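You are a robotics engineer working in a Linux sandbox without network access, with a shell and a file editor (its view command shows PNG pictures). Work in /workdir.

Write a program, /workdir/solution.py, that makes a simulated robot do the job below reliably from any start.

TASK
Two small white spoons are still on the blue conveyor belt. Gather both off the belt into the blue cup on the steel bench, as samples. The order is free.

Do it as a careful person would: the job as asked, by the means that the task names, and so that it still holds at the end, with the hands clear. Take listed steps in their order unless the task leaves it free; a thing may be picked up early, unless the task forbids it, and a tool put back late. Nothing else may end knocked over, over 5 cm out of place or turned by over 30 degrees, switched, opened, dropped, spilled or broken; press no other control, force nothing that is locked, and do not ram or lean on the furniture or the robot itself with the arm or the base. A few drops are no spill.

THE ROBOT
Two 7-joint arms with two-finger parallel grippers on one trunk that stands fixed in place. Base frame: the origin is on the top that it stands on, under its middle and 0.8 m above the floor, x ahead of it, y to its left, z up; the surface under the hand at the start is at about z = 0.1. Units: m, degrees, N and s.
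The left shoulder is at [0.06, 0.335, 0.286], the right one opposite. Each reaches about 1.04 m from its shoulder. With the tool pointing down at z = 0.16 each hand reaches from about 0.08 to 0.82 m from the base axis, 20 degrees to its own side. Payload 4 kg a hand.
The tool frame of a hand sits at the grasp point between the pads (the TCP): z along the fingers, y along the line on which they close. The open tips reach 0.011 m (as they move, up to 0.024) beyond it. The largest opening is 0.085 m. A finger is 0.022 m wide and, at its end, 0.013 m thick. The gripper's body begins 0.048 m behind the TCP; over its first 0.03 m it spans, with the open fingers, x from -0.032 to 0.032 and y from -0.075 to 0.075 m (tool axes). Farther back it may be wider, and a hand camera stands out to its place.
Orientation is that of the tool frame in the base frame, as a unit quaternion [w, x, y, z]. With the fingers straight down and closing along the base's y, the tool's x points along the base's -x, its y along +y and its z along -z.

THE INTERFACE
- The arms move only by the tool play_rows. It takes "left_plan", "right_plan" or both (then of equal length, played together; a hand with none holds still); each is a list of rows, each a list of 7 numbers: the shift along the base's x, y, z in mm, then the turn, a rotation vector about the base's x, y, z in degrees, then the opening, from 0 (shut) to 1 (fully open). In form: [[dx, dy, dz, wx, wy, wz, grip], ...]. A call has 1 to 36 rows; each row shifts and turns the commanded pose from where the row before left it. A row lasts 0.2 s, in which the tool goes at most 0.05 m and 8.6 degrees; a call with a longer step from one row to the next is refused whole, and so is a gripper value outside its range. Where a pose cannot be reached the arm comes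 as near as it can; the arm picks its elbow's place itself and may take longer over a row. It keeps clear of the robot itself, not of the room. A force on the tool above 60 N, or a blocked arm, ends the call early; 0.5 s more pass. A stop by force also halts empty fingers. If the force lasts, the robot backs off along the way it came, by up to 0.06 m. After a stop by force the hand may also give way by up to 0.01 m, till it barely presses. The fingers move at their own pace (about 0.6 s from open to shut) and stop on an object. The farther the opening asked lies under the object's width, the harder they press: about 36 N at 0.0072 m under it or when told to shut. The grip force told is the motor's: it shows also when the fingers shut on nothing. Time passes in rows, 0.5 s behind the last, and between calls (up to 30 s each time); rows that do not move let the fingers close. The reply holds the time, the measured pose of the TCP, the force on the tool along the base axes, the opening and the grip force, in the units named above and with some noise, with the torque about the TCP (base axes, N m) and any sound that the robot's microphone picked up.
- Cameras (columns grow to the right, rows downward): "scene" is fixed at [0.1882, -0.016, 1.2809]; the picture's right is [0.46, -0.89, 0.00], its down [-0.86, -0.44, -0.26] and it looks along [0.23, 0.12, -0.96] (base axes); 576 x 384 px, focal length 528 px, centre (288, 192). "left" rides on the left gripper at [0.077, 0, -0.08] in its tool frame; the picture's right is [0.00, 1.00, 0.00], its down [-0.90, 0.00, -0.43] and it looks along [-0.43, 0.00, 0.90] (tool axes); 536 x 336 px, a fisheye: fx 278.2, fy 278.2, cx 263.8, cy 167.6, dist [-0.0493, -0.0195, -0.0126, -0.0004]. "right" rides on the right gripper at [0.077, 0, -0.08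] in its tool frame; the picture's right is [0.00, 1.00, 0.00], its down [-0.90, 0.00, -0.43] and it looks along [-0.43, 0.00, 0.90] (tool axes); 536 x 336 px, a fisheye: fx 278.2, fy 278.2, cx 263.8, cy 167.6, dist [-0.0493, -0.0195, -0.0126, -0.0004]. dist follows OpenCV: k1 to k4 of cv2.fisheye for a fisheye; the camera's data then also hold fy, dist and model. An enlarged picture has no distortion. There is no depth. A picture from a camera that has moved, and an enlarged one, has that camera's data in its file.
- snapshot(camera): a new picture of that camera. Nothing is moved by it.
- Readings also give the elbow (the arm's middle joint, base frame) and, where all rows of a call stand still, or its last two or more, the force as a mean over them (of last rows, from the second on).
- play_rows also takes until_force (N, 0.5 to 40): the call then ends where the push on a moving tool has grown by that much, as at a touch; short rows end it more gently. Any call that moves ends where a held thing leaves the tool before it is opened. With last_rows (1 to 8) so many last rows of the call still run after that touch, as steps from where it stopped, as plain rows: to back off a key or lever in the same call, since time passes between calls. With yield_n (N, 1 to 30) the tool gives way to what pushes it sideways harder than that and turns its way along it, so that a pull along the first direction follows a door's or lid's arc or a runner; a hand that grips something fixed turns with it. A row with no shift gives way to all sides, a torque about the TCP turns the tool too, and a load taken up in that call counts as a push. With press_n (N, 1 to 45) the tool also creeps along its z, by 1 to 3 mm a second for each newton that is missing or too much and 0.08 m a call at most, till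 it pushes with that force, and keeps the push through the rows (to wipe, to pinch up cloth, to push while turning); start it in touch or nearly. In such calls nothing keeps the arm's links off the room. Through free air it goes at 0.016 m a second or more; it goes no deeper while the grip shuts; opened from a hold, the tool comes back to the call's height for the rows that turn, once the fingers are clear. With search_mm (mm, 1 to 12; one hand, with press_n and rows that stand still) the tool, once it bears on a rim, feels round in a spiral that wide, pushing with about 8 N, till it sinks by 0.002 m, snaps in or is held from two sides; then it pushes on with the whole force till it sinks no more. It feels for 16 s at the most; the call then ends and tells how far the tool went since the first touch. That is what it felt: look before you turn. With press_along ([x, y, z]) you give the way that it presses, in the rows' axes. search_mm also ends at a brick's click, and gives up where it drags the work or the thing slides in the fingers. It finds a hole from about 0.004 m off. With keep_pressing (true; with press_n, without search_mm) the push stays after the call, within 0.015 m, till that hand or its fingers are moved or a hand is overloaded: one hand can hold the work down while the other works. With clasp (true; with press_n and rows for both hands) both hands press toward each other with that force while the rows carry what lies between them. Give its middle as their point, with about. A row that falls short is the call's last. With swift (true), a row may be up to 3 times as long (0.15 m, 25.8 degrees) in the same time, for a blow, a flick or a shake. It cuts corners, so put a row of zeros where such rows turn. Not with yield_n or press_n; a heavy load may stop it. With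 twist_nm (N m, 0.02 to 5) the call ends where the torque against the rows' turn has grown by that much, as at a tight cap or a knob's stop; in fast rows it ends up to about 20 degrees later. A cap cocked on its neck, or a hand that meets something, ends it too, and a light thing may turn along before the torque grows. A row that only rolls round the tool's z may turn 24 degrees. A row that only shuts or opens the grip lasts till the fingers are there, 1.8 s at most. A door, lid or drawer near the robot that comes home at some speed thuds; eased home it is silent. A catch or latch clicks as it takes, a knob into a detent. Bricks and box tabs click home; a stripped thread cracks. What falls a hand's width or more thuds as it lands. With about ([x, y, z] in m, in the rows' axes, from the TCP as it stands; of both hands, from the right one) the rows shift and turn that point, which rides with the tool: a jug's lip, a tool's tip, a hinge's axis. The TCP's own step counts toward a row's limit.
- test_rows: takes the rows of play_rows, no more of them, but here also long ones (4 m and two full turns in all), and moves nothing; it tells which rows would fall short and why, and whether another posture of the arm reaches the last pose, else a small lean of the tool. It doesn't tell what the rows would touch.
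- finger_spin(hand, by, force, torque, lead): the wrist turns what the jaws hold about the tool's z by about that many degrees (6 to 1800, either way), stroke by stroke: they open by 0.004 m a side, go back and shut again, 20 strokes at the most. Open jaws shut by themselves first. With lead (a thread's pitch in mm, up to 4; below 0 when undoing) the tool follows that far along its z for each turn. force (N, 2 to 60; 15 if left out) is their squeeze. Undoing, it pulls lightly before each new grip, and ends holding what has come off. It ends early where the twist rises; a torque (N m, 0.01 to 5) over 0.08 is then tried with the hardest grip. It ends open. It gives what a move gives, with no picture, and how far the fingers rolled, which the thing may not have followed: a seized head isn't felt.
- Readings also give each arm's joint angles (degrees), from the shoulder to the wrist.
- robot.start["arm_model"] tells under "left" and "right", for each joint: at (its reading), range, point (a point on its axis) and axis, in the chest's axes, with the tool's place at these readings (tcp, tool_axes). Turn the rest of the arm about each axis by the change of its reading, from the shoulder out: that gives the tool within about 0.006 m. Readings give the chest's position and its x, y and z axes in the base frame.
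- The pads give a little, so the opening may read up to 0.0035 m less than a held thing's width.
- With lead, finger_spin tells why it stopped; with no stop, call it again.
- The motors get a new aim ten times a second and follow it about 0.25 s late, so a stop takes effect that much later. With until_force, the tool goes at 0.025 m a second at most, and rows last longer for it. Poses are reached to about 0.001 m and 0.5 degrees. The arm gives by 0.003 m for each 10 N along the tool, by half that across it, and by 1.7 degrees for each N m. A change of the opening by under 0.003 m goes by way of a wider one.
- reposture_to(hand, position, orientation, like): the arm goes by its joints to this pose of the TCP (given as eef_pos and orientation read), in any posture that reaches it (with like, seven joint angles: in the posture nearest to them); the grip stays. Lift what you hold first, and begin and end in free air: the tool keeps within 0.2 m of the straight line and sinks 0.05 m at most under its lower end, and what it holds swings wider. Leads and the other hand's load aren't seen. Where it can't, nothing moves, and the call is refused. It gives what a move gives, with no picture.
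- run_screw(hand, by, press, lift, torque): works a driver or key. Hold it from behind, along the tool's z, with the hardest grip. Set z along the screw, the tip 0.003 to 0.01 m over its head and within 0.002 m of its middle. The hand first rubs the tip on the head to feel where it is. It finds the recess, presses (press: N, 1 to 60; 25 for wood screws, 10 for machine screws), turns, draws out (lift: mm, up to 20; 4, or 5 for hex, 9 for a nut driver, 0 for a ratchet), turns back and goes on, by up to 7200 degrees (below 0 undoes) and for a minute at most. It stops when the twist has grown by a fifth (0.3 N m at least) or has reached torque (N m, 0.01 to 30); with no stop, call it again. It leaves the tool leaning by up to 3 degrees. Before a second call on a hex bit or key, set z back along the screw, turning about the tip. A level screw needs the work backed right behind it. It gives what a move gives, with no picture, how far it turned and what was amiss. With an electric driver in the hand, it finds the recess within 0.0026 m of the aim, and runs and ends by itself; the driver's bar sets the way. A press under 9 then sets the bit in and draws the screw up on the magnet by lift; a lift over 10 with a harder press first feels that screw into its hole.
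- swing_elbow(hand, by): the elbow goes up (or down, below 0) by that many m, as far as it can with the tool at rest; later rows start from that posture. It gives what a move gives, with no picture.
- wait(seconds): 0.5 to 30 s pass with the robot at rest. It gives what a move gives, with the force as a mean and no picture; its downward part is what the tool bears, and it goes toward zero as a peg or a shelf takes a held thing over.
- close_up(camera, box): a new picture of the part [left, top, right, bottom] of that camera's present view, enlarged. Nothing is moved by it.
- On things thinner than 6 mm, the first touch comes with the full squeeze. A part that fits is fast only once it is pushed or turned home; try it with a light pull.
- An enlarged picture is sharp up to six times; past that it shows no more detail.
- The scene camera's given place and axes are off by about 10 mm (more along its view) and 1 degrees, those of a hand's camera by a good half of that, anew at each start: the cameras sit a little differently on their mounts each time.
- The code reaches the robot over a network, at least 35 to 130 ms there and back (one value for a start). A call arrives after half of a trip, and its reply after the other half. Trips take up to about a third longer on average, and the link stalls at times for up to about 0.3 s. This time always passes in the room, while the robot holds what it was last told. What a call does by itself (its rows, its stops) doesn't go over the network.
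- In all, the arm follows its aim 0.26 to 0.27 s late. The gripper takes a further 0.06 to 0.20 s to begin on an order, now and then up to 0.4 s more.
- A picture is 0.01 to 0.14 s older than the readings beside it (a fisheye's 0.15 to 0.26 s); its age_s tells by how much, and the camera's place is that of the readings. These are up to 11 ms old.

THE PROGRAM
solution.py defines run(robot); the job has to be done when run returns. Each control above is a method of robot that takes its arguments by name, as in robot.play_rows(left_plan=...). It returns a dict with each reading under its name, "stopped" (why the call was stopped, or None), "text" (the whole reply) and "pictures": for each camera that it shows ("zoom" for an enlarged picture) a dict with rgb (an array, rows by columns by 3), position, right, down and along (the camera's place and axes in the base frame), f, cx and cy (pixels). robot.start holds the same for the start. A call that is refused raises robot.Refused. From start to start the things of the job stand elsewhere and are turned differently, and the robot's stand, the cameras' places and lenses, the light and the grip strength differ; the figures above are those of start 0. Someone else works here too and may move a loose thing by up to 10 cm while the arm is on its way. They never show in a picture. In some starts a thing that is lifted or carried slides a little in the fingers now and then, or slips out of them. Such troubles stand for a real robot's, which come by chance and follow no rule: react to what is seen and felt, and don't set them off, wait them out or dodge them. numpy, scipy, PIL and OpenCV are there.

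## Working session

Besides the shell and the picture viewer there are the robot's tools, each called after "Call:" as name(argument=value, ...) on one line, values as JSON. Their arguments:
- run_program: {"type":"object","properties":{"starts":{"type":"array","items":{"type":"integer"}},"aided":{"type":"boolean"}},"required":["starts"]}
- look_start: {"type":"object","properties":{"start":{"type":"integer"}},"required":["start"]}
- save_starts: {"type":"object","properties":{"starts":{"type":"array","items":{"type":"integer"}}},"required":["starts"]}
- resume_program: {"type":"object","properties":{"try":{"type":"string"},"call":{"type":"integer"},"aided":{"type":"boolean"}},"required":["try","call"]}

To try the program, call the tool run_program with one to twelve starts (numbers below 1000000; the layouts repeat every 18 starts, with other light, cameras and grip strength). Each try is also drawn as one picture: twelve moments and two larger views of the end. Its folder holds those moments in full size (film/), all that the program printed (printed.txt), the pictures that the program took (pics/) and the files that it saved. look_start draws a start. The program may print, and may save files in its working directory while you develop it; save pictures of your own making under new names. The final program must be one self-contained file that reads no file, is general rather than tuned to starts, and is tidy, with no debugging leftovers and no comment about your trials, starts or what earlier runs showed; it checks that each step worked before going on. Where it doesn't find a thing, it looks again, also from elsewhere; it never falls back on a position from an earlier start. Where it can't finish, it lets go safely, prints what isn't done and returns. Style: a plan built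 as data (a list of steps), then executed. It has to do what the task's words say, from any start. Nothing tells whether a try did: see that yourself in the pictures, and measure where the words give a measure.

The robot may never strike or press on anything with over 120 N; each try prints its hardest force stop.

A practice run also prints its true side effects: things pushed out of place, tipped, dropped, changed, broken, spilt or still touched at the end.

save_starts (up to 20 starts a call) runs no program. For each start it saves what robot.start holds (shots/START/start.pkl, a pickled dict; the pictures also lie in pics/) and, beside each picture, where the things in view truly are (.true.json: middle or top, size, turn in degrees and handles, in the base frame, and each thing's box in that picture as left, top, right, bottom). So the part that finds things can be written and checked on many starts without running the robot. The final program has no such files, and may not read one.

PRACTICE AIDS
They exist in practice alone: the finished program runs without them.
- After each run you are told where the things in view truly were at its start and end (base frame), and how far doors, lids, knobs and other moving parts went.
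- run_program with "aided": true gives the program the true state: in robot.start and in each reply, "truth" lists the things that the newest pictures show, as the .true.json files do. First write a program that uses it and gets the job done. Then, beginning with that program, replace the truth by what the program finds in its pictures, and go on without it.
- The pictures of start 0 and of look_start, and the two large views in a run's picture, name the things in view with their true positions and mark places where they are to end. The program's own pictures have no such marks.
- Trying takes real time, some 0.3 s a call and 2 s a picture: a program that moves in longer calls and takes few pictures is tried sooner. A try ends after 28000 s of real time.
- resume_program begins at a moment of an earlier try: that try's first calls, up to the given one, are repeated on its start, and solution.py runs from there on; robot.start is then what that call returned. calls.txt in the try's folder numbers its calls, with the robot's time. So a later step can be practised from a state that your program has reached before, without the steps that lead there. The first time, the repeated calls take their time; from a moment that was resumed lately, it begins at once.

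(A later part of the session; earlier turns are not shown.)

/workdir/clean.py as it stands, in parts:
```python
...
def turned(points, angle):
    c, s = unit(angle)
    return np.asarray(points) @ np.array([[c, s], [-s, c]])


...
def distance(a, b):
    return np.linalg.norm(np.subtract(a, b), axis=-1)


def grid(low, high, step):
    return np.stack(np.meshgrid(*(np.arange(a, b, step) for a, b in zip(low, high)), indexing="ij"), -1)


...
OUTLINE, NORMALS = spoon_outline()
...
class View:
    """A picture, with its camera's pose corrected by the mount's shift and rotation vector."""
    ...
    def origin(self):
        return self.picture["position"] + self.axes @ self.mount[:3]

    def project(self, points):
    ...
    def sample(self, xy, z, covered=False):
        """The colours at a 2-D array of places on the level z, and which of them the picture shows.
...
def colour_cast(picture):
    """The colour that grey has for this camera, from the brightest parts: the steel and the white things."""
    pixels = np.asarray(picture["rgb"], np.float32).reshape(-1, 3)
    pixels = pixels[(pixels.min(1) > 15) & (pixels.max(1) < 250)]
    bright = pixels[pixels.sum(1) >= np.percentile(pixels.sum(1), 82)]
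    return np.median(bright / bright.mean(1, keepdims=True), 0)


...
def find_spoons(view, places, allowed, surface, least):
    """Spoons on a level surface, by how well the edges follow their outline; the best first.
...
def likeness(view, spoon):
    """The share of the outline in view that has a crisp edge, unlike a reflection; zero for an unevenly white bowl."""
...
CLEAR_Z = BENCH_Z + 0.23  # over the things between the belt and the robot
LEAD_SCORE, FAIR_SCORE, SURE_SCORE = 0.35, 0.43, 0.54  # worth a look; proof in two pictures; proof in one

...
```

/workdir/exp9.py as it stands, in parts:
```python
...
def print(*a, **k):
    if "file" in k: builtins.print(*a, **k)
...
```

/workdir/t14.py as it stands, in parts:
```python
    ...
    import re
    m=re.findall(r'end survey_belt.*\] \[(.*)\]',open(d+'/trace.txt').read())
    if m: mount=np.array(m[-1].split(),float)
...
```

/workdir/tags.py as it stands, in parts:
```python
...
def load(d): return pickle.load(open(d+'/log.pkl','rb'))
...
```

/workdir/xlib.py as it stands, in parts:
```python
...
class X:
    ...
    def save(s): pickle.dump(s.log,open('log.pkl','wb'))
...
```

View /workdir/m.png

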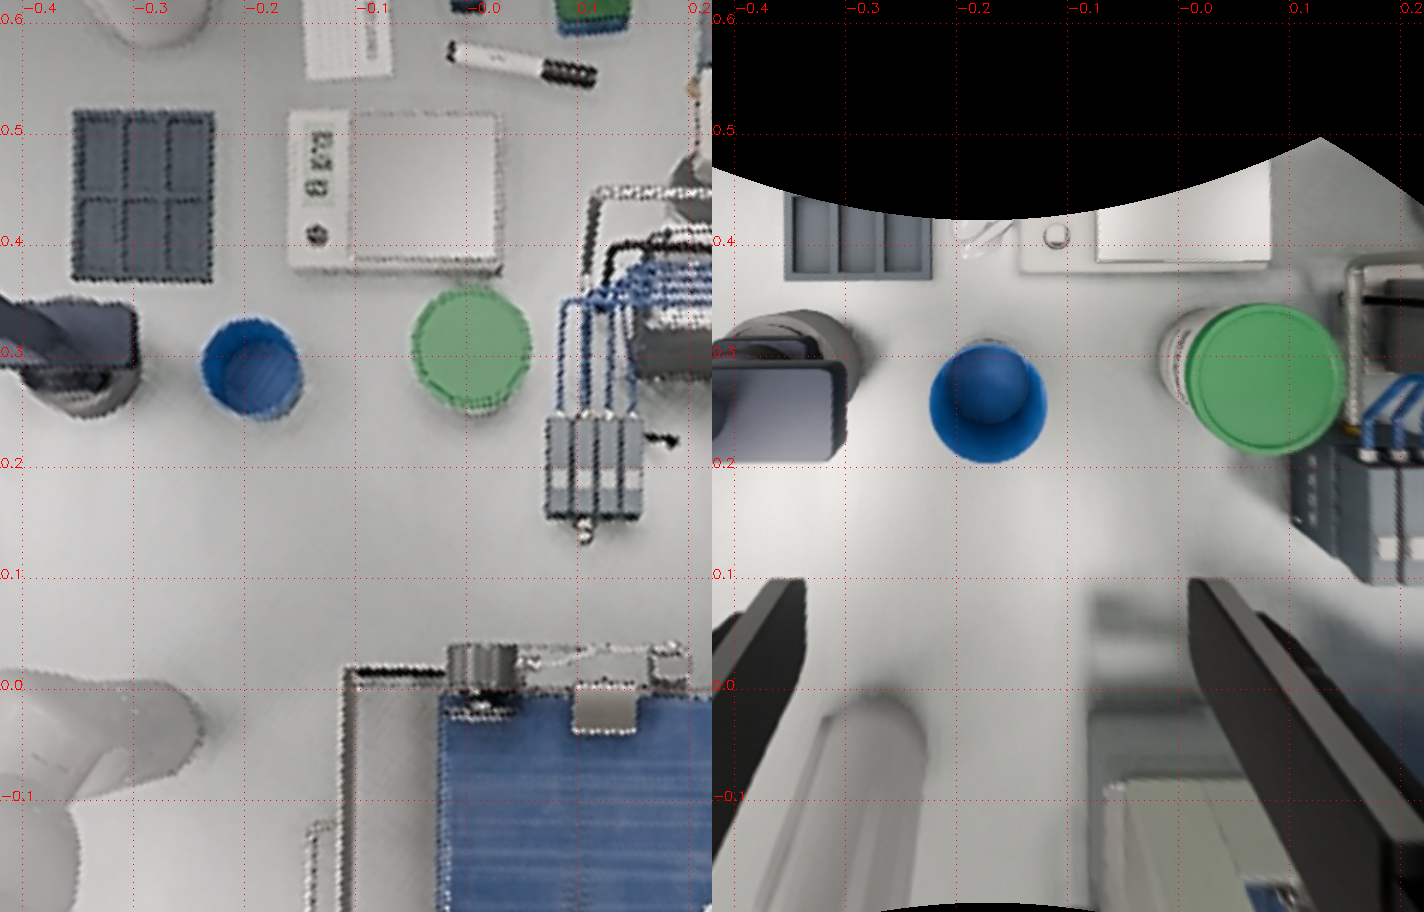

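```bash
cd /workdir && cat > t33.py <<'EOF'
import pickle, sys, re, numpy as np, cv2
from PIL import Image
from clean import *
run_, at = sys.argv[1], np.array([float(sys.argv[2]), float(sys.argv[3])]); lo = int(sys.argv[4]); N = 12
log = pickle.load(open(f'runs/{run_}/log.pkl','rb'))
line = [l for l in open(f'runs/{run_}/trace.txt') if 'end survey_belt' in l][-1]
mount = np.array(re.findall(r"\[([^\[\]]*)\]", line)[-1].split(), float)
cast = colour_cast(log[0][1]['pictures']['right'])
ims=[]
for i,(tag,r,_) in enumerate(log):
    p = r['pictures'].get('right')
    if p is None or i<lo or len(ims)>=N: continue
    v = View({**p,'rgb':p['rgb']/cast}, mount); u = v.project(np.array([*at,0.004]))
    if not (20<u[0]<516 and 20<u[1]<316) or distance(v.origin[:2],at)>0.2: continue
    places = grid(at-0.05, at+0.05, 0.001)
    f = find_spoons(v, places, distance(places,at)<0.01, 0, 0.1)
    print(i, tag, np.round(v.origin,2), [(round(float(s.score),2), round(float(likeness(v,s)),2), round(s.yaw), s.face_up, round(float(s.scale),2)) for s in f])
    g = grid(at-0.044, at+0.044, 0.000333); rgb, seen = v.sample(g, 0.003, True)
    im = np.ascontiguousarray(np.clip((rgb - 60) * 1.4 * (0.6+0.4*seen[...,None]),0,255).astype(np.uint8))
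    for s in f:
        for q in (s.xy + s.scale*turned(OUTLINE[::3], s.yaw) - at + 0.044)/0.000333: cv2.circle(im,(int(q[1]),int(q[0])),1,(255,0,0),-1)
    cv2.putText(im,str(i),(4,20),0,0.7,(255,0,0),2); ims.append(im[:264,:264])
ims += [ims[0]*0]*(N-len(ims))
Image.fromarray(np.vstack([np.hstack(ims[k:k+6]) for k in range(0,N,6)])).save('m.png')
EOF
python t33.py 040_start217 0.146 -0.054 10
```

```text
10 count_cup [0.13 0.02 0.3 ] [(0.48, 0.98, 5, False, 0.98)]
11 find_spoon [0.13 0.06 0.32] [(0.21, 0.31, 10, True, 0.8)]
12 confirm [0.13 0.02 0.3 ] [(0.47, 0.94, 7, False, 1.0)]
13 confirm [ 0.19 -0.05  0.19] [(0.49, 0.0, 7, False, 0.93)]
14 confirm [0.21 0.13 0.32] [(0.21, 0.0, 207, False, 0.83)]
15 confirm [0.13 0.09 0.32] [(0.19, 0.0, 1235, False, 0.8)]
16 confirm [ 0.06 -0.05  0.32] [(0.72, 1.0, 8, False, 0.96)]
17 confirm [ 0.22 -0.03  0.32] [(0.4, 0.0, 7, False, 0.94)]
24 confirm [0.11 0.05 0.32] [(0.31, 0.0, 8, False, 0.96)]
26 count_cup [0.13 0.02 0.3 ] [(0.5, 0.98, 7, False, 0.98)]
27 find_spoon [ 0.11 -0.05  0.32] [(0.71, 0.0, 9, False, 0.97)]
28 confirm [0.13 0.02 0.3 ] [(0.43, 0.98, 6, False, 0.97)]
```

View /workdir/m.png

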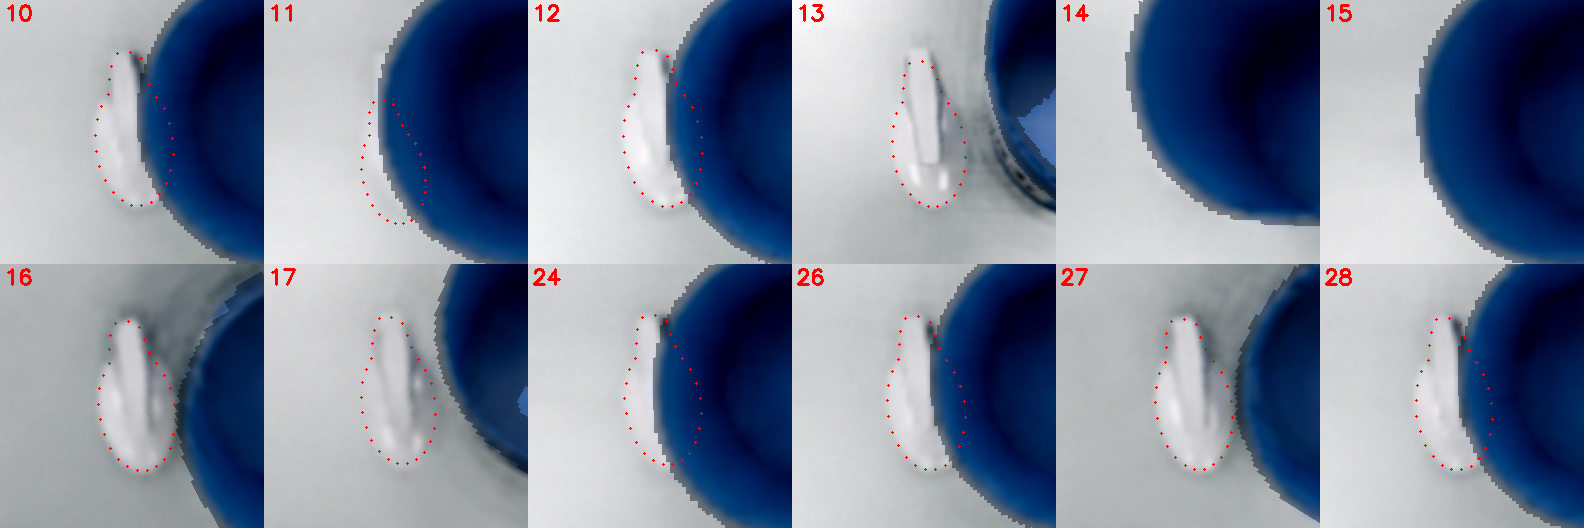

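```bash
cd /workdir; ls; wc -l part_*.py; cat build.sh; cat ed.py
```

```text
__pycache__
aided1.py
bak
build.sh
clean.py
ed.py
exp3.py
exp4.py
exp5.py
exp6.py
exp7.py
exp8.py
exp9.py
exp_body.py
exp_body2.py
exp_geo.py
exp_head.py
feat.pkl
harness.py
m.png
m2.png
m_left0.png
m_left1.png
m_right0.png
m_right1.png
m_scene0.png
m_scene1.png
m_scene2.png
mont.py
mounts.pkl
old_clean.py
part_arm.py
part_job.py
part_station.py
part_vision.py
pics
rep.py
rep2.sh
runs
shots
solution.py
start0
t1.py
t10.py
t11.py
t12.py
t13.py
t14.py
t15.py
t16.py
t17.py
t18.py
t19.py
t2.py
t20.py
t21.py
t22.py
t23.py
t24.py
t3.py
t30.py
t31.py
t32.py
t33.py
t4.py
t5.py
t6.py
t7.py
t8.py
t9.py
tab.py
tags.py
tr.sh
tr2.sh
tri.py
v2.py
vis.py
xlib.py
  150 part_arm.py
  592 part_job.py
  103 part_station.py
  285 part_vision.py
 1130 total
cat part_vision.py part_arm.py part_station.py part_job.py > clean.py
cat clean.py "$@" > solution.py
python -m py_compile solution.py
def sub(f,a,b):
    s=open(f).read(); assert s.count(a)==1,(f,a,s.count(a)); open(f,'w').write(s.replace(a,b))
def between(f,a,b,new):
    s=open(f).read(); assert s.count(a)==1,(f,a,s.count(a)); i=s.index(a); j=s.index(b,i+1); open(f,'w').write(s[:i]+new+s[j:])
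V,A,S,J='part_vision.py','part_arm.py','part_station.py','part_job.py'
```

```bash
cd /workdir; cat part_vision.py
```

```text
"""Gather the two white spoons from the conveyor belt into the blue cup.

The right hand does the work. Lengths are in metres and angles in degrees, in the base frame.
"""
from collections import namedtuple
from functools import cached_property
from itertools import product

import cv2
import numpy as np
from scipy.optimize import least_squares
from scipy.spatial.transform import Rotation

SPOON_COUNT = 2
BELT_Z = 0.1
BENCH_Z = 0.0
CUP_HEIGHT, CUP_RADIUS, CUP_FOOT_RADIUS = 0.055, 0.0415, 0.032
OUTLINE_HEIGHT = {True: 0.007, False: 0.002}  # of a spoon over what it lies on, by "face up"

Spoon = namedtuple("Spoon", "xy yaw surface face_up score scale")  # yaw: from the stub to the bowl
Belt = namedtuple("Belt", "near left right")


# ---------------------------------------------------------------- geometry

def unit(angle):
    return np.array([np.cos(np.radians(angle)), np.sin(np.radians(angle))])


def bearing(vector):
    return np.degrees(np.arctan2(vector[1], vector[0]))


def turned(points, angle):
    c, s = unit(angle)
    return np.asarray(points) @ np.array([[c, s], [-s, c]])


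def wrap(angle):
    return (angle + 180) % 360 - 180


def distance(a, b):
    return np.linalg.norm(np.subtract(a, b), axis=-1)


def grid(low, high, step):
    return np.stack(np.meshgrid(*(np.arange(a, b, step) for a, b in zip(low, high)), indexing="ij"), -1)


def at_height(xy, z):
    xy = np.asarray(xy, float)
    return np.concatenate([xy, np.full((*xy.shape[:-1], 1), z)], -1)


def spoon_outline():
    """Points and outward normals round a spoon whose bowl points along +x."""
    a = np.radians(np.linspace(-146, 146, 60))
    bowl = np.column_stack([5 + 21 * np.cos(a), 13 * np.sin(a)])
    side = np.linspace([-14.5, 7], [-25, 4.7], 8)
    end = np.linspace([-26, 3], [-26, -3], 5)
    points = np.vstack([bowl, side, end, side[::-1] * [1, -1]]) / 1000
    along = np.roll(points, -1, 0) - np.roll(points, 1, 0)
    return points, turned(along, -90) / np.linalg.norm(along, axis=1)[:, None]


OUTLINE, NORMALS = spoon_outline()
STUB, BOWL = grid((-0.0235, -0.003), (-0.016, 0.003), 0.0005), grid((-0.008, -0.007), (0.018, 0.007), 0.0005)


# ---------------------------------------------------------------- seeing

class View:
    """A picture, with its camera's pose corrected by the mount's shift and rotation vector."""

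    def __init__(self, picture, mount=np.zeros(6)):
        self.picture, self.mount = picture, mount
        self.rgb = np.asarray(picture["rgb"], np.float32)
        self.axes = np.column_stack([picture[name] for name in ("right", "down", "along")])

    @property
    def origin(self):
        return self.picture["position"] + self.axes @ self.mount[:3]

    def project(self, points):
        lens = self.picture
        local = (points - self.origin) @ self.axes @ Rotation.from_rotvec(self.mount[3:]).as_matrix()
        off_axis = np.hypot(local[..., 0], local[..., 1]) + 1e-12
        angle = np.arctan2(off_axis, local[..., 2])
        if lens.get("model") == "fisheye":
            radius = angle * np.polyval([*lens["dist"][::-1], 1], angle ** 2)
        else:
            radius = np.tan(angle)
        stretch = np.where(angle < 1.05, radius, 99) / off_axis
        return local[..., :2] * stretch[..., None] * [lens["f"], lens.get("fy", lens["f"])] + [lens["cx"], lens["cy"]]

    def sample(self, xy, z, covered=False):
        """The colours at a 2-D array of places on the level z, and which of them the picture shows.

        With covered, vivid blue there is taken for the cup standing in the way.
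        """
        pixels = self.project(at_height(xy, z)).astype(np.float32) - 0.5
        seen = ((pixels >= 0) & (pixels <= np.array(self.rgb.shape[1::-1]) - 1)).all(-1)
        if covered:
            seen &= cv2.remap(self.vivid_blue, pixels, None, cv2.INTER_NEAREST) == 0
        return cv2.remap(self.rgb, pixels, None, cv2.INTER_LINEAR, borderMode=cv2.BORDER_REPLICATE), seen

    @cached_property
    def vivid_blue(self):
        return cv2.dilate(np.uint8(blueness(self.rgb) > 0.27), np.ones((5, 5)))


def colour_cast(picture):
    """The colour that grey has for this camera, from the brightest parts: the steel and the white things."""
    pixels = np.asarray(picture["rgb"], np.float32).reshape(-1, 3)
    pixels = pixels[(pixels.min(1) > 15) & (pixels.max(1) < 250)]
    bright = pixels[pixels.sum(1) >= np.percentile(pixels.sum(1), 82)]
    return np.median(bright / bright.mean(1, keepdims=True), 0)


def blueness(rgb):
    return (rgb[..., 2] - rgb[..., 0]) / (rgb[..., 2] + rgb[..., 0] + 30)


def peaks(scores, places, least, spacing, most=6):
    """Indices of the best scores that lie apart from each other."""
    scores = scores.copy()
    for _ in range(most):
        index = np.unravel_index(scores.argmax(), scores.shape)
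        if scores[index] < least:
            return
        yield index
        scores[distance(places, places[index]) < spacing] = -1


def edge_offsets(slopes, offsets):
    """Where the edge lies on each profile across an outline, and how far to trust it."""
    slopes = slopes * np.exp(-(offsets / offsets[-1]) ** 2 / 2)
    weights = slopes ** 4 + 1e-20
    strength = slopes.max(1)
    return weights @ offsets / weights.sum(1), np.minimum(1, strength / (np.median(strength) + 1e-6))


def fit_spoon(view, xy, yaw, surface, score):
    """Fit the outline closely. Face up, the ribbed stub is darker than the bowl."""
    scale, face_up = 1.0, True
    for reach in (0.004, 0.003, 0.002):
        z = surface + OUTLINE_HEIGHT[face_up]
        points, normals = turned(OUTLINE, yaw), turned(NORMALS, yaw)
        offsets = np.linspace(-reach, reach, 33)
        rgb, seen = view.sample(xy + scale * points[:, None] + offsets[:, None] * normals[:, None], z, surface < BELT_Z)
        miss, trust = edge_offsets(np.abs(np.gradient(cv2.blur(rgb[..., 0], (3, 1)), axis=1)), offsets)
        effect = np.column_stack([normals, (turned(points, 90) * normals).sum(1), (points * normals).sum(1)])
        change = least_squares(lambda q: trust * seen.all(1) * (effect @ q - miss) / 0.0005,
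                               np.zeros(4), loss="soft_l1").x
        xy, yaw, scale = xy + change[:2], yaw + np.degrees(change[2]), np.clip(scale + change[3], 0.8, 1.2)
        stub, bowl = (view.sample(xy + scale * turned(part, yaw), z)[0][..., 0] for part in (STUB, BOWL))
        if reach > 0.002:
            face_up = bool(np.percentile(stub, 25) < 0.87 * np.median(bowl))
    return Spoon(xy, yaw, surface, face_up, score, scale)


def find_spoons(view, places, allowed, surface, least):
    """Spoons on a level surface, by how well the edges follow their outline; the best first.

    Edges count by their strength against those near by, as white on steel has little contrast.
    """
    step, half, yaws = distance(places[0, 0], places[0, 1]), 29, np.arange(0, 360, 10)
    rgb, seen = view.sample(places, surface + 0.004, surface < BELT_Z)
    grey = cv2.GaussianBlur(rgb[..., :2].mean(-1), (0, 0), 0.8)
    slope = (cv2.Sobel(grey, -1, 0, 1) + 1j * cv2.Sobel(grey, -1, 1, 0)) / 8 * seen
    usual = 0.3 + 0.5 * cv2.GaussianBlur(np.abs(slope), (0, 0), 6)
    edges = slope ** 2 / (np.abs(slope) ** 2 + usual ** 2)
    scores = []
    for yaw in yaws:
        wanted = (turned(NORMALS, yaw) @ [1, 1j]) ** 2
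        wanted -= wanted.mean()
        kernel = np.zeros((2 * half + 1, 2 * half + 1), complex)
        cells = np.round(turned(OUTLINE, yaw) / step).astype(int) + half
        np.add.at(kernel, tuple(cells.T), wanted / np.sum(np.abs(wanted) ** 2))
        scores.append(sum(cv2.filter2D(part(edges).astype(np.float32), -1, part(kernel), borderType=cv2.BORDER_CONSTANT)
                          for part in (np.real, np.imag)))
    best, turn = np.max(scores, 0) * allowed, np.argmax(scores, 0)
    return [fit_spoon(view, places[i], yaws[turn[i]], surface, best[i]) for i in peaks(best, places, least, 0.022)]


def likeness(view, spoon):
    """The share of the outline in view that has a crisp edge, unlike a reflection; zero for an unevenly white bowl."""
    z = spoon.surface + OUTLINE_HEIGHT[spoon.face_up]
    offsets = np.arange(-0.006, 0.0061, 0.0005)
    profiles = spoon.scale * OUTLINE[:, None] + offsets[:, None] * NORMALS[:, None]
    (rim, rim_seen), (bowl, bowl_seen) = (view.sample(spoon.xy + turned(points, spoon.yaw), z, spoon.surface < BELT_Z)
                                          for points in (profiles, spoon.scale * BOWL))
    if min(rim_seen.all(1).mean(), bowl_seen.mean()) < 0.4:
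        return 0.0
    grey, bowl = cv2.blur(rim[..., :2].mean(-1), (1, 5))[rim_seen.all(1)], bowl[bowl_seen]
    steps, middles = np.abs(grey[:, 3:] - grey[:, :-3]), (offsets[3:] + offsets[:-3]) / 2
    crisp = steps[:, np.abs(middles) < 0.0014].max(1) > 1.8 * steps[:, middles > 0.0035].mean(1) + 1
    return crisp.mean() * (np.percentile(bowl.min(-1), 5) > 0.76 * np.percentile(bowl.max(-1), 80))


def fit_cup(view, xy):
    """Fit the rim where the wall does not show beyond it. Gives its middle and the share of it that fits."""
    normals = unit(np.arange(0, 360, 4)).T
    shrink = 1 - CUP_HEIGHT / (view.origin[2] - BENCH_Z)
    for reach in (0.02, 0.01, 0.005):
        foot = (view.origin[:2] - xy) * (1 - shrink)
        outer = normals[normals @ foot + CUP_FOOT_RADIUS * shrink < CUP_RADIUS]
        offsets = np.linspace(-reach, reach, 41)
        rgb, seen = view.sample(xy + (CUP_RADIUS + offsets[:, None]) * outer[:, None], BENCH_Z + CUP_HEIGHT)
        blue = cv2.blur(blueness(rgb), (3, 1))
        miss, trust = edge_offsets(np.maximum(0, -np.gradient(blue, axis=1)), offsets)
        trust = trust * seen.all(1) * (blue.max(1) - blue[:, -1] > 0.15)
        fit = least_squares(lambda q: np.append(trust * (outer @ q[:2] + q[2] - miss), 3 * q[2]) / 0.001,
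                            np.zeros(3), loss="cauchy")
        xy = xy + fit.x[:2]
    return xy, np.mean((trust > 0) & (np.abs(outer @ fit.x[:2] + fit.x[2] - miss) < 0.002))


def find_cups(view, low, high, least=0.35):
    """Vivid blue discs of the cup's size, as (middle, share of the rim that fits); the best first."""
    step = 0.003
    places = grid(low, high, step)
    rgb, seen = view.sample(places, BENCH_Z + CUP_HEIGHT)
    blue = (np.clip((blueness(rgb) - 0.15) / 0.25, 0, 1) * seen).astype(np.float32)
    radius = distance(grid((-0.063, -0.063), (0.064, 0.064), step), 0)
    disc, ring = radius < CUP_RADIUS - 0.003, np.abs(radius - CUP_RADIUS - 0.014) < 0.007
    scores = cv2.filter2D(blue, -1, disc / disc.sum() - ring / ring.sum(), borderType=cv2.BORDER_CONSTANT)
    return [fit_cup(view, places[i]) for i in peaks(scores, places, least, 0.06)]


def white_in_cup(view, xy):
    """How many spoons' worth of white shows in the cup, seen from above."""
    step = 0.001
    places = grid(xy - CUP_RADIUS, xy + CUP_RADIUS, step)
    rgb, seen = view.sample(places, BENCH_Z + 0.01)
    inside = seen & (distance(places, xy) < CUP_RADIUS - 0.002)
    return np.sum(inside & (blueness(rgb) < 0.15)) * step ** 2 / cv2.contourArea(OUTLINE.astype(np.float32))


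def best_run(gains):
    """The stretch of indices with the greatest sum, which bridges short dips."""
    sums = np.concatenate([[0], np.cumsum(gains)])
    last = (sums - np.minimum.accumulate(sums)).argmax()
    return sums[:last + 1].argmin(), last


def find_belt(views):
    """The wide blue band that runs away from the robot, or None. Blue in one view is enough, as glare wanders."""
    step = 0.002
    places = grid((0.1, -1.0), (0.9, 0.8), step)
    blue, seen = np.zeros((2, *places.shape[:2]), bool)
    for view in views:
        rgb, shown = view.sample(places, BELT_Z)
        shown &= rgb.max(-1) > 70
        blue |= shown & (blueness(rgb) > 0.1)
        seen |= shown
    gains = blue - 0.45 * seen
    first, last = best_run(gains[places[:, 0, 0] > 0.5].sum(0) - 15)
    if not 0.2 < (last - first) * step < 0.5:
        return None
    near = best_run(gains[:, first:last].sum(1) - 1)[0]
    return Belt(places[near, 0, 0], places[0, last - 1, 1] + step / 2, places[0, first, 1] - step / 2)


def calibrate(sightings):
    """The hand camera's mount error that best explains (spoon number, view, spoon) sightings on the belt."""
    ends = np.array([[-0.026, 0], [0.026, 0]])
    firsts = list({number: (number, spoon) for number, _, spoon in reversed(sightings)}.values())
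    slots = {number: 6 + 3 * i for i, (number, _) in enumerate(firsts)}
    marks = []
    for number, view, spoon in sightings:
        z = spoon.surface + OUTLINE_HEIGHT[spoon.face_up]
        pixels = view.project(at_height(spoon.xy + spoon.scale * turned(ends, spoon.yaw), z))
        marks.append((slots[number], View(view.picture), z, pixels))

    def misses(q):
        out = [q[:6] / [0.004, 0.004, 0.008, 0.01, 0.01, 0.01]]
        for i, view, z, pixels in marks:
            view.mount = q[:6]
            out.append((view.project(at_height(q[i:i + 2] + turned(ends, np.degrees(q[i + 2])), z)) - pixels).ravel())
        return np.concatenate(out)

    guess = np.concatenate([np.zeros(6), *([*spoon.xy, np.radians(spoon.yaw)] for _, spoon in firsts)])
    return least_squares(misses, guess, loss="soft_l1", x_scale=0.005).x[:6]
```

```bash
cd /workdir; cat part_arm.py part_station.py
```

```text
# ---------------------------------------------------------------- moving

SHOULDER = {"left": np.array([0.06, 0.335]), "right": np.array([0.06, -0.335])}
NEAR_REACH, FAR_REACH = 0.18, 0.72  # of an upright hand, from its shoulder
BASE_ROOM = 0.08  # round the left arm's base; any nearer, and its shoulder bars the right hand's way up
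FULL_OPENING = 0.085
CAMERA_OFFSET, CAMERA_HEIGHT = 0.077, 0.08
WRIST_LIMIT = 165
POINTING_DOWN = Rotation.from_euler("y", 180, degrees=True)


def pose(xy, z, yaw, lean=(0, 0)):
    """A tool pose. The camera is opposite the yaw; the fingers lean from plumb along the vector lean."""
    return np.array([*xy, z, yaw, *lean], float)


def rotation(poses):
    yaw, lean = poses[..., 3:4], poses[..., 4:]
    return (Rotation.from_rotvec(at_height(turned(lean, -90), 0), degrees=True)
            * Rotation.from_rotvec(yaw * [0, 0, 1], degrees=True) * POINTING_DOWN)


def raised(p, height):
    return p + [0, 0, height, 0, 0, 0]


def at_least(p, z):
    return raised(p, max(0, z - p[2]))


def upright(p):
    return pose(p[:2], p[2], p[3])


def stretched(p, side="right"):
    """The pose p, with the hand leaning as far as it must to reach there: outward if far, inward if near."""
    out = p[:2] - SHOULDER[side]
    radius, way = np.linalg.norm(out), unit(bearing(out))
    outward = np.clip(p[4:] @ way, (radius - FAR_REACH + 0.82 * p[2] ** 2) / 0.0055, (radius - NEAR_REACH) / 0.0055)
    return pose(p[:2], p[2], p[3], p[4:] + way * (outward - p[4:] @ way))


def subdivide(waypoints, step, turn):
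    """Poses along the straight legs between waypoints, at most step and turn apart."""
    poses = [waypoints[0]]
    for goal in waypoints[1:]:
        change = goal - poses[-1]
        count = max(1, np.linalg.norm(change[:3]) / step, np.linalg.norm(change[3:]) / turn)
        poses += list(np.linspace(poses[-1], goal, int(np.ceil(count)) + 1)[1:])
    return np.array(poses)


def tip_reach(width):
    """How far the fingertips stand beyond the tool's grasp point at this opening."""
    return np.interp(width, [0, 0.04, 0.061, 0.068, 0.085], [0.024, 0.0225, 0.0192, 0.017, 0.011])


def set_down(xy, z, yaw, lean, width):
    """The pose at which the low part of the fingertips is round this place."""
    p = stretched(pose(xy, z + tip_reach(width), yaw, lean))
    outside = width / 2 + 0.013
    tips = rotation(p).apply(list(product((-0.011, 0.011), (-outside, outside), [tip_reach(width)])))
    low = tips[:, 2].min()
    return pose(xy - np.average(tips[:, :2], 0, np.exp((low - tips[:, 2]) / 0.008)), z - low, yaw, p[4:])


def hand_points(width, loaded):
    """Points that fill the hand's bulk, in the tool frame."""
    tip = tip_reach(width)
    boxes = [(-0.011, 0.011, width / 2 + 0.013, tip, -0.017),  # fingers
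             (-0.013, 0.013, width / 2 + 0.031, -0.017, -0.037),  # knuckles
             (-0.018, 0.018, 0.075, -0.037, -0.1),  # links
             (-0.053, 0.097, 0.018, -0.082, -0.125),  # camera and connector
             (-0.038, 0.038, 0.038, -0.1, -0.13),  # body
             (-0.038, 0.08, 0.05, -0.13, -0.18)]  # wrist
    if loaded:
        boxes.append((-0.028, 0.028, 0.028, tip + 0.01, tip))
    return np.array([point for x0, x1, y, z0, z1 in boxes for point in product(
        *(np.linspace(a, b, int(np.ceil(abs(b - a) / 0.028)) + 1) for a, b in ((x0, x1), (-y, y), (z0, z1))))])


def cramp(p):
    """How far the hand at pose p reaches into the room round the left arm's base."""
    bulk = p[:2] + rotation(p).apply(hand_points(FULL_OPENING, False))[:, :2]
    return max(0, BASE_ROOM - distance(bulk, SHOULDER["left"]).min())


class Arm:
    """One hand: its latest readings, and waypoints turned into rows."""

    def __init__(self, robot, side):
        self.robot, self.side, self.reply = robot, side, robot.start
        self.opening = FULL_OPENING
        self.pose = self.measured(0)

    def reading(self, name):
        return self.reply[f"{self.side}_{name}"]

    @property
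    def width(self):
        return self.reading("width")

    def measured(self, near_yaw):
        w, x, y, z = self.reading("orientation")
        actual = Rotation.from_quat([x, y, z, w])
        fingers = actual.apply([0, 0, 1])
        lean = unit(bearing(fingers)) * np.degrees(np.arccos(np.clip(-fingers[2], -1, 1)))
        roll = (rotation(pose((0, 0), 0, near_yaw, lean)).inv() * actual).as_rotvec(degrees=True)[2]
        return np.array([*self.reading("eef_pos"), near_yaw - roll, *lean])

    def azimuth(self, p):
        return bearing(p[:2] - SHOULDER[self.side])

    def wrist_angle(self, p):
        """About what the last joint would read at pose p."""
        return self.reading("joint angles")[6] + p[3] - self.pose[3] - self.azimuth(p) + self.azimuth(self.pose)

    def unwound(self, p):
        """The pose p with the whole turns of yaw that keep the wrist in its range."""
        wrist = self.wrist_angle(p)
        return p + [0, 0, 0, wrap(wrist) - wrist, 0, 0]

    def rows(self, waypoints, step, turn):
        poses = subdivide([self.pose, *waypoints], step, turn)
        turns = (rotation(poses[1:]) * rotation(poses[:-1]).inv()).as_rotvec(degrees=True)
        grips = np.full(len(turns), self.opening / FULL_OPENING)
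        return np.column_stack([1000 * np.diff(poses[:, :3], axis=0), turns, grips]).tolist()

    def can_reach(self, waypoints):
        if abs(self.wrist_angle(waypoints[-1])) > WRIST_LIMIT:
            return False
        reply = self.robot.test_rows(**{f"{self.side}_plan": self.rows(waypoints, 0.15, 40)[:36]})
        return "every row is in reach" in reply["text"]

    def move(self, waypoints, opening=None, step=0.049, **options):
        """Go through the waypoints and come to rest. Tells whether the hand got to the last one."""
        if opening is not None:
            self.opening = min(opening, FULL_OPENING)
        goal = waypoints[-1]
        rows = self.rows([*waypoints, goal, goal], step, 8.2)
        near_yaw = (self.pose[3] + goal[3]) / 2
        for first in range(0, len(rows), 36):
            self.reply = self.robot.play_rows(**{f"{self.side}_plan": rows[first:first + 36]}, **options)
            if self.reply["stopped"]:
                break
        self.pose = self.measured(near_yaw)
        return (not self.reply["stopped"] and distance(self.pose[:3], goal[:3]) < 0.01
                and distance(self.pose[3:], goal[3:]) < 6)


# ---------------------------------------------------------------- the station

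BEAM_Z = 0.03
# The conveyor and what stands round it, from the belt's near left corner: x from, to, y from, to, top.
FITTINGS = {
    "belt and frame": (-0.02, 1.2, -0.36, 0.012, BELT_Z),
    "wheel and encoder": (-0.005, 0.06, -0.02, 0.046, 0.165),
    "encoder arm": (0.06, 0.202, -0.003, 0.041, 0.14),
    "left bracket": (0.1, 0.153, -0.03, 0.01, 0.127),
    "right bracket": (0.1, 0.153, -0.36, -0.317, 0.127),
    "end guard": (-0.088, -0.02, -0.38, 0.024, 0.125),
    "catch tray": (-0.101, 0, -0.365, 0.01, 0.05),
    "tray handle": (-0.136, -0.1, -0.245, -0.11, 0.05),
    "valve block": (0.073, 0.158, 0.155, 0.247, 0.057),
    "valve outlet": (0.098, 0.12, 0.135, 0.16, 0.04),
    "valve plug": (0.158, 0.195, 0.222, 0.24, 0.035),
    "hoses": (0.07, 0.16, 0.247, 0.3, 0.17),
    "side wall and cable tray": (0.06, 1.2, 0.285, 0.36, 0.21),
    "valve post": (0.06, 1.2, 0.36, 0.75, 0.27),
    "tub": (-0.04, 0.06, 0.25, 0.37, 0.062),
    "scale, sample tray and small things": (-0.6, 0.06, 0.37, 0.9, 0.05),
    "cross beam": (0.247, 0.335, 0, 0.29, BEAM_Z),
    "gusset, low end": (0.305, 0.32, 0.135, 0.2, 0.08),
    "gusset, high end": (0.305, 0.32, 0.2, 0.29, 0.14),
    "pushers": (0.39, 1.2, 0.02, 0.14, 0.12),
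    "pusher cables": (0.41, 1.2, 0.14, 0.29, 0.19),
    "dish, switch box and cables": (-0.16, 1.2, -0.8, -0.4, 0.19),
}
UNDERSIDES = {"wheel and encoder": 0.08, "encoder arm": 0.08, "end guard": 0.035}  # free room under overhangs
DOOR_EDGE, FOREARM_ROOM = (0.32, -0.475), 0.13  # a tall cabinet door stands open beside the belt
# The way off the belt and round its end, which never leads over the chute, and the usual yaw of the hand on it.
LANE = [(0.135, -0.06), (0.025, 0.135), (-0.14, 0.135), (-0.21, 0.05), (-0.21, -0.3)]
LANE_YAW = -90


class Station:
    """What the hand has to keep clear of, as rows of x from, to, y from, to, top, corner radius and underside."""

    def __init__(self, belt):
        self.belt, self.corner = belt, np.array([belt.near, belt.left])
        self.blocks = np.array([(*block, 0, UNDERSIDES.get(name, -np.inf)) for name, block in FITTINGS.items()])
        self.blocks[:, :4] += np.repeat(self.corner, 2)
        self.lane = self.corner + LANE

    @staticmethod
    def gaps(xy, blocks):
        x, y = xy[..., :1], xy[..., 1:2]
        return np.hypot(x - np.clip(x, blocks[:, 0], blocks[:, 1]),
                        y - np.clip(y, blocks[:, 2], blocks[:, 3])) - blocks[:, 5]

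    def height(self, xy, margin=0.0, loose=(), z=np.inf):
        """The top of the highest thing within the margin of each place, but for those that hang wholly over z."""
        blocks = np.array([*self.blocks, *loose])
        near = (self.gaps(np.asarray(xy), blocks) <= margin) & (blocks[:, 6] <= np.expand_dims(z, -1))
        return np.where(near, blocks[:, 4], BENCH_Z).max(-1)

    def hides(self, spoon, camera):
        """Whether a fitting stands in the line of sight to a spoon."""
        line = np.linspace([*spoon.xy, spoon.surface + 0.004], camera, 80)
        return (self.height(line[:, :2], 0.003, z=line[:, 2]) > line[:, 2]).any()

    def floor(self, poses, hand, margin, loose=(), surface=-1.0, beneath=False):
        """The lowest z of each pose at which the hand stays a margin off all that rises over the surface.

        With beneath, what hangs over a part of the hand does not count for that part.
        """
        poses = np.atleast_2d(poses)
        offsets = np.einsum("nij,mj->nmi", rotation(poses).as_matrix(), hand)
        points = poses[:, None, :3] + offsets
        tops = self.height(points[..., :2], margin, loose, points[..., 2] if beneath else np.inf)
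        return np.where(tops > surface + 0.002, tops + margin - offsets[..., 2], -1).max(1)

    def open_places(self, around, level, loose):
        """Places on the belt or the bench, within easy reach, that have room for a grip at any yaw."""
        places = grid(around - 0.35, around + 0.35, 0.01).reshape(-1, 2)
        blocks = np.array([block for block in (*self.blocks, *loose) if block[4] > level + 0.002])
        roomy = (self.gaps(places, blocks) > np.where(blocks[:, 4] - level < 0.035, 0.06, 0.09)).all(1)
        backed = (self.height(places[:, None] + 0.05 * unit(np.arange(0, 360, 90)).T) == level).all(1)
        return places[roomy & backed & handy(places)]

    def route(self, start, goal):
        """The corners of the way from start to goal along the lane."""
        lengths = np.concatenate([[0], np.cumsum(distance(self.lane[1:], self.lane[:-1]))])
        marks = np.arange(0, lengths[-1], 0.005)
        points = np.column_stack([np.interp(marks, lengths, values) for values in self.lane.T])
        enter, leave = distance(points, start).argmin(), distance(points, goal).argmin()
        if start[0] > self.belt.near and start[1] < self.belt.left:
            return [*self.lane[lengths < marks[leave] - 0.03], goal]
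        if enter > leave:
            return [*self.lane[(lengths < marks[enter] - 0.03) & (lengths > marks[leave] + 0.03)][::-1], goal]
        return [*self.lane[(lengths > marks[enter] + 0.01) & (lengths < marks[leave] - 0.03)], goal]


def handy(places):
    """Whether an upright right hand gets to these places with ease, away from the robot's middle post."""
    radius = distance(places, SHOULDER["right"])
    return (NEAR_REACH + 0.05 < radius) & (radius < FAR_REACH - 0.02) & (distance(places, 0) > 0.12)


def disc(xy, radius, top):
    return (xy[0], xy[0], xy[1], xy[1], top, radius, -np.inf)
```

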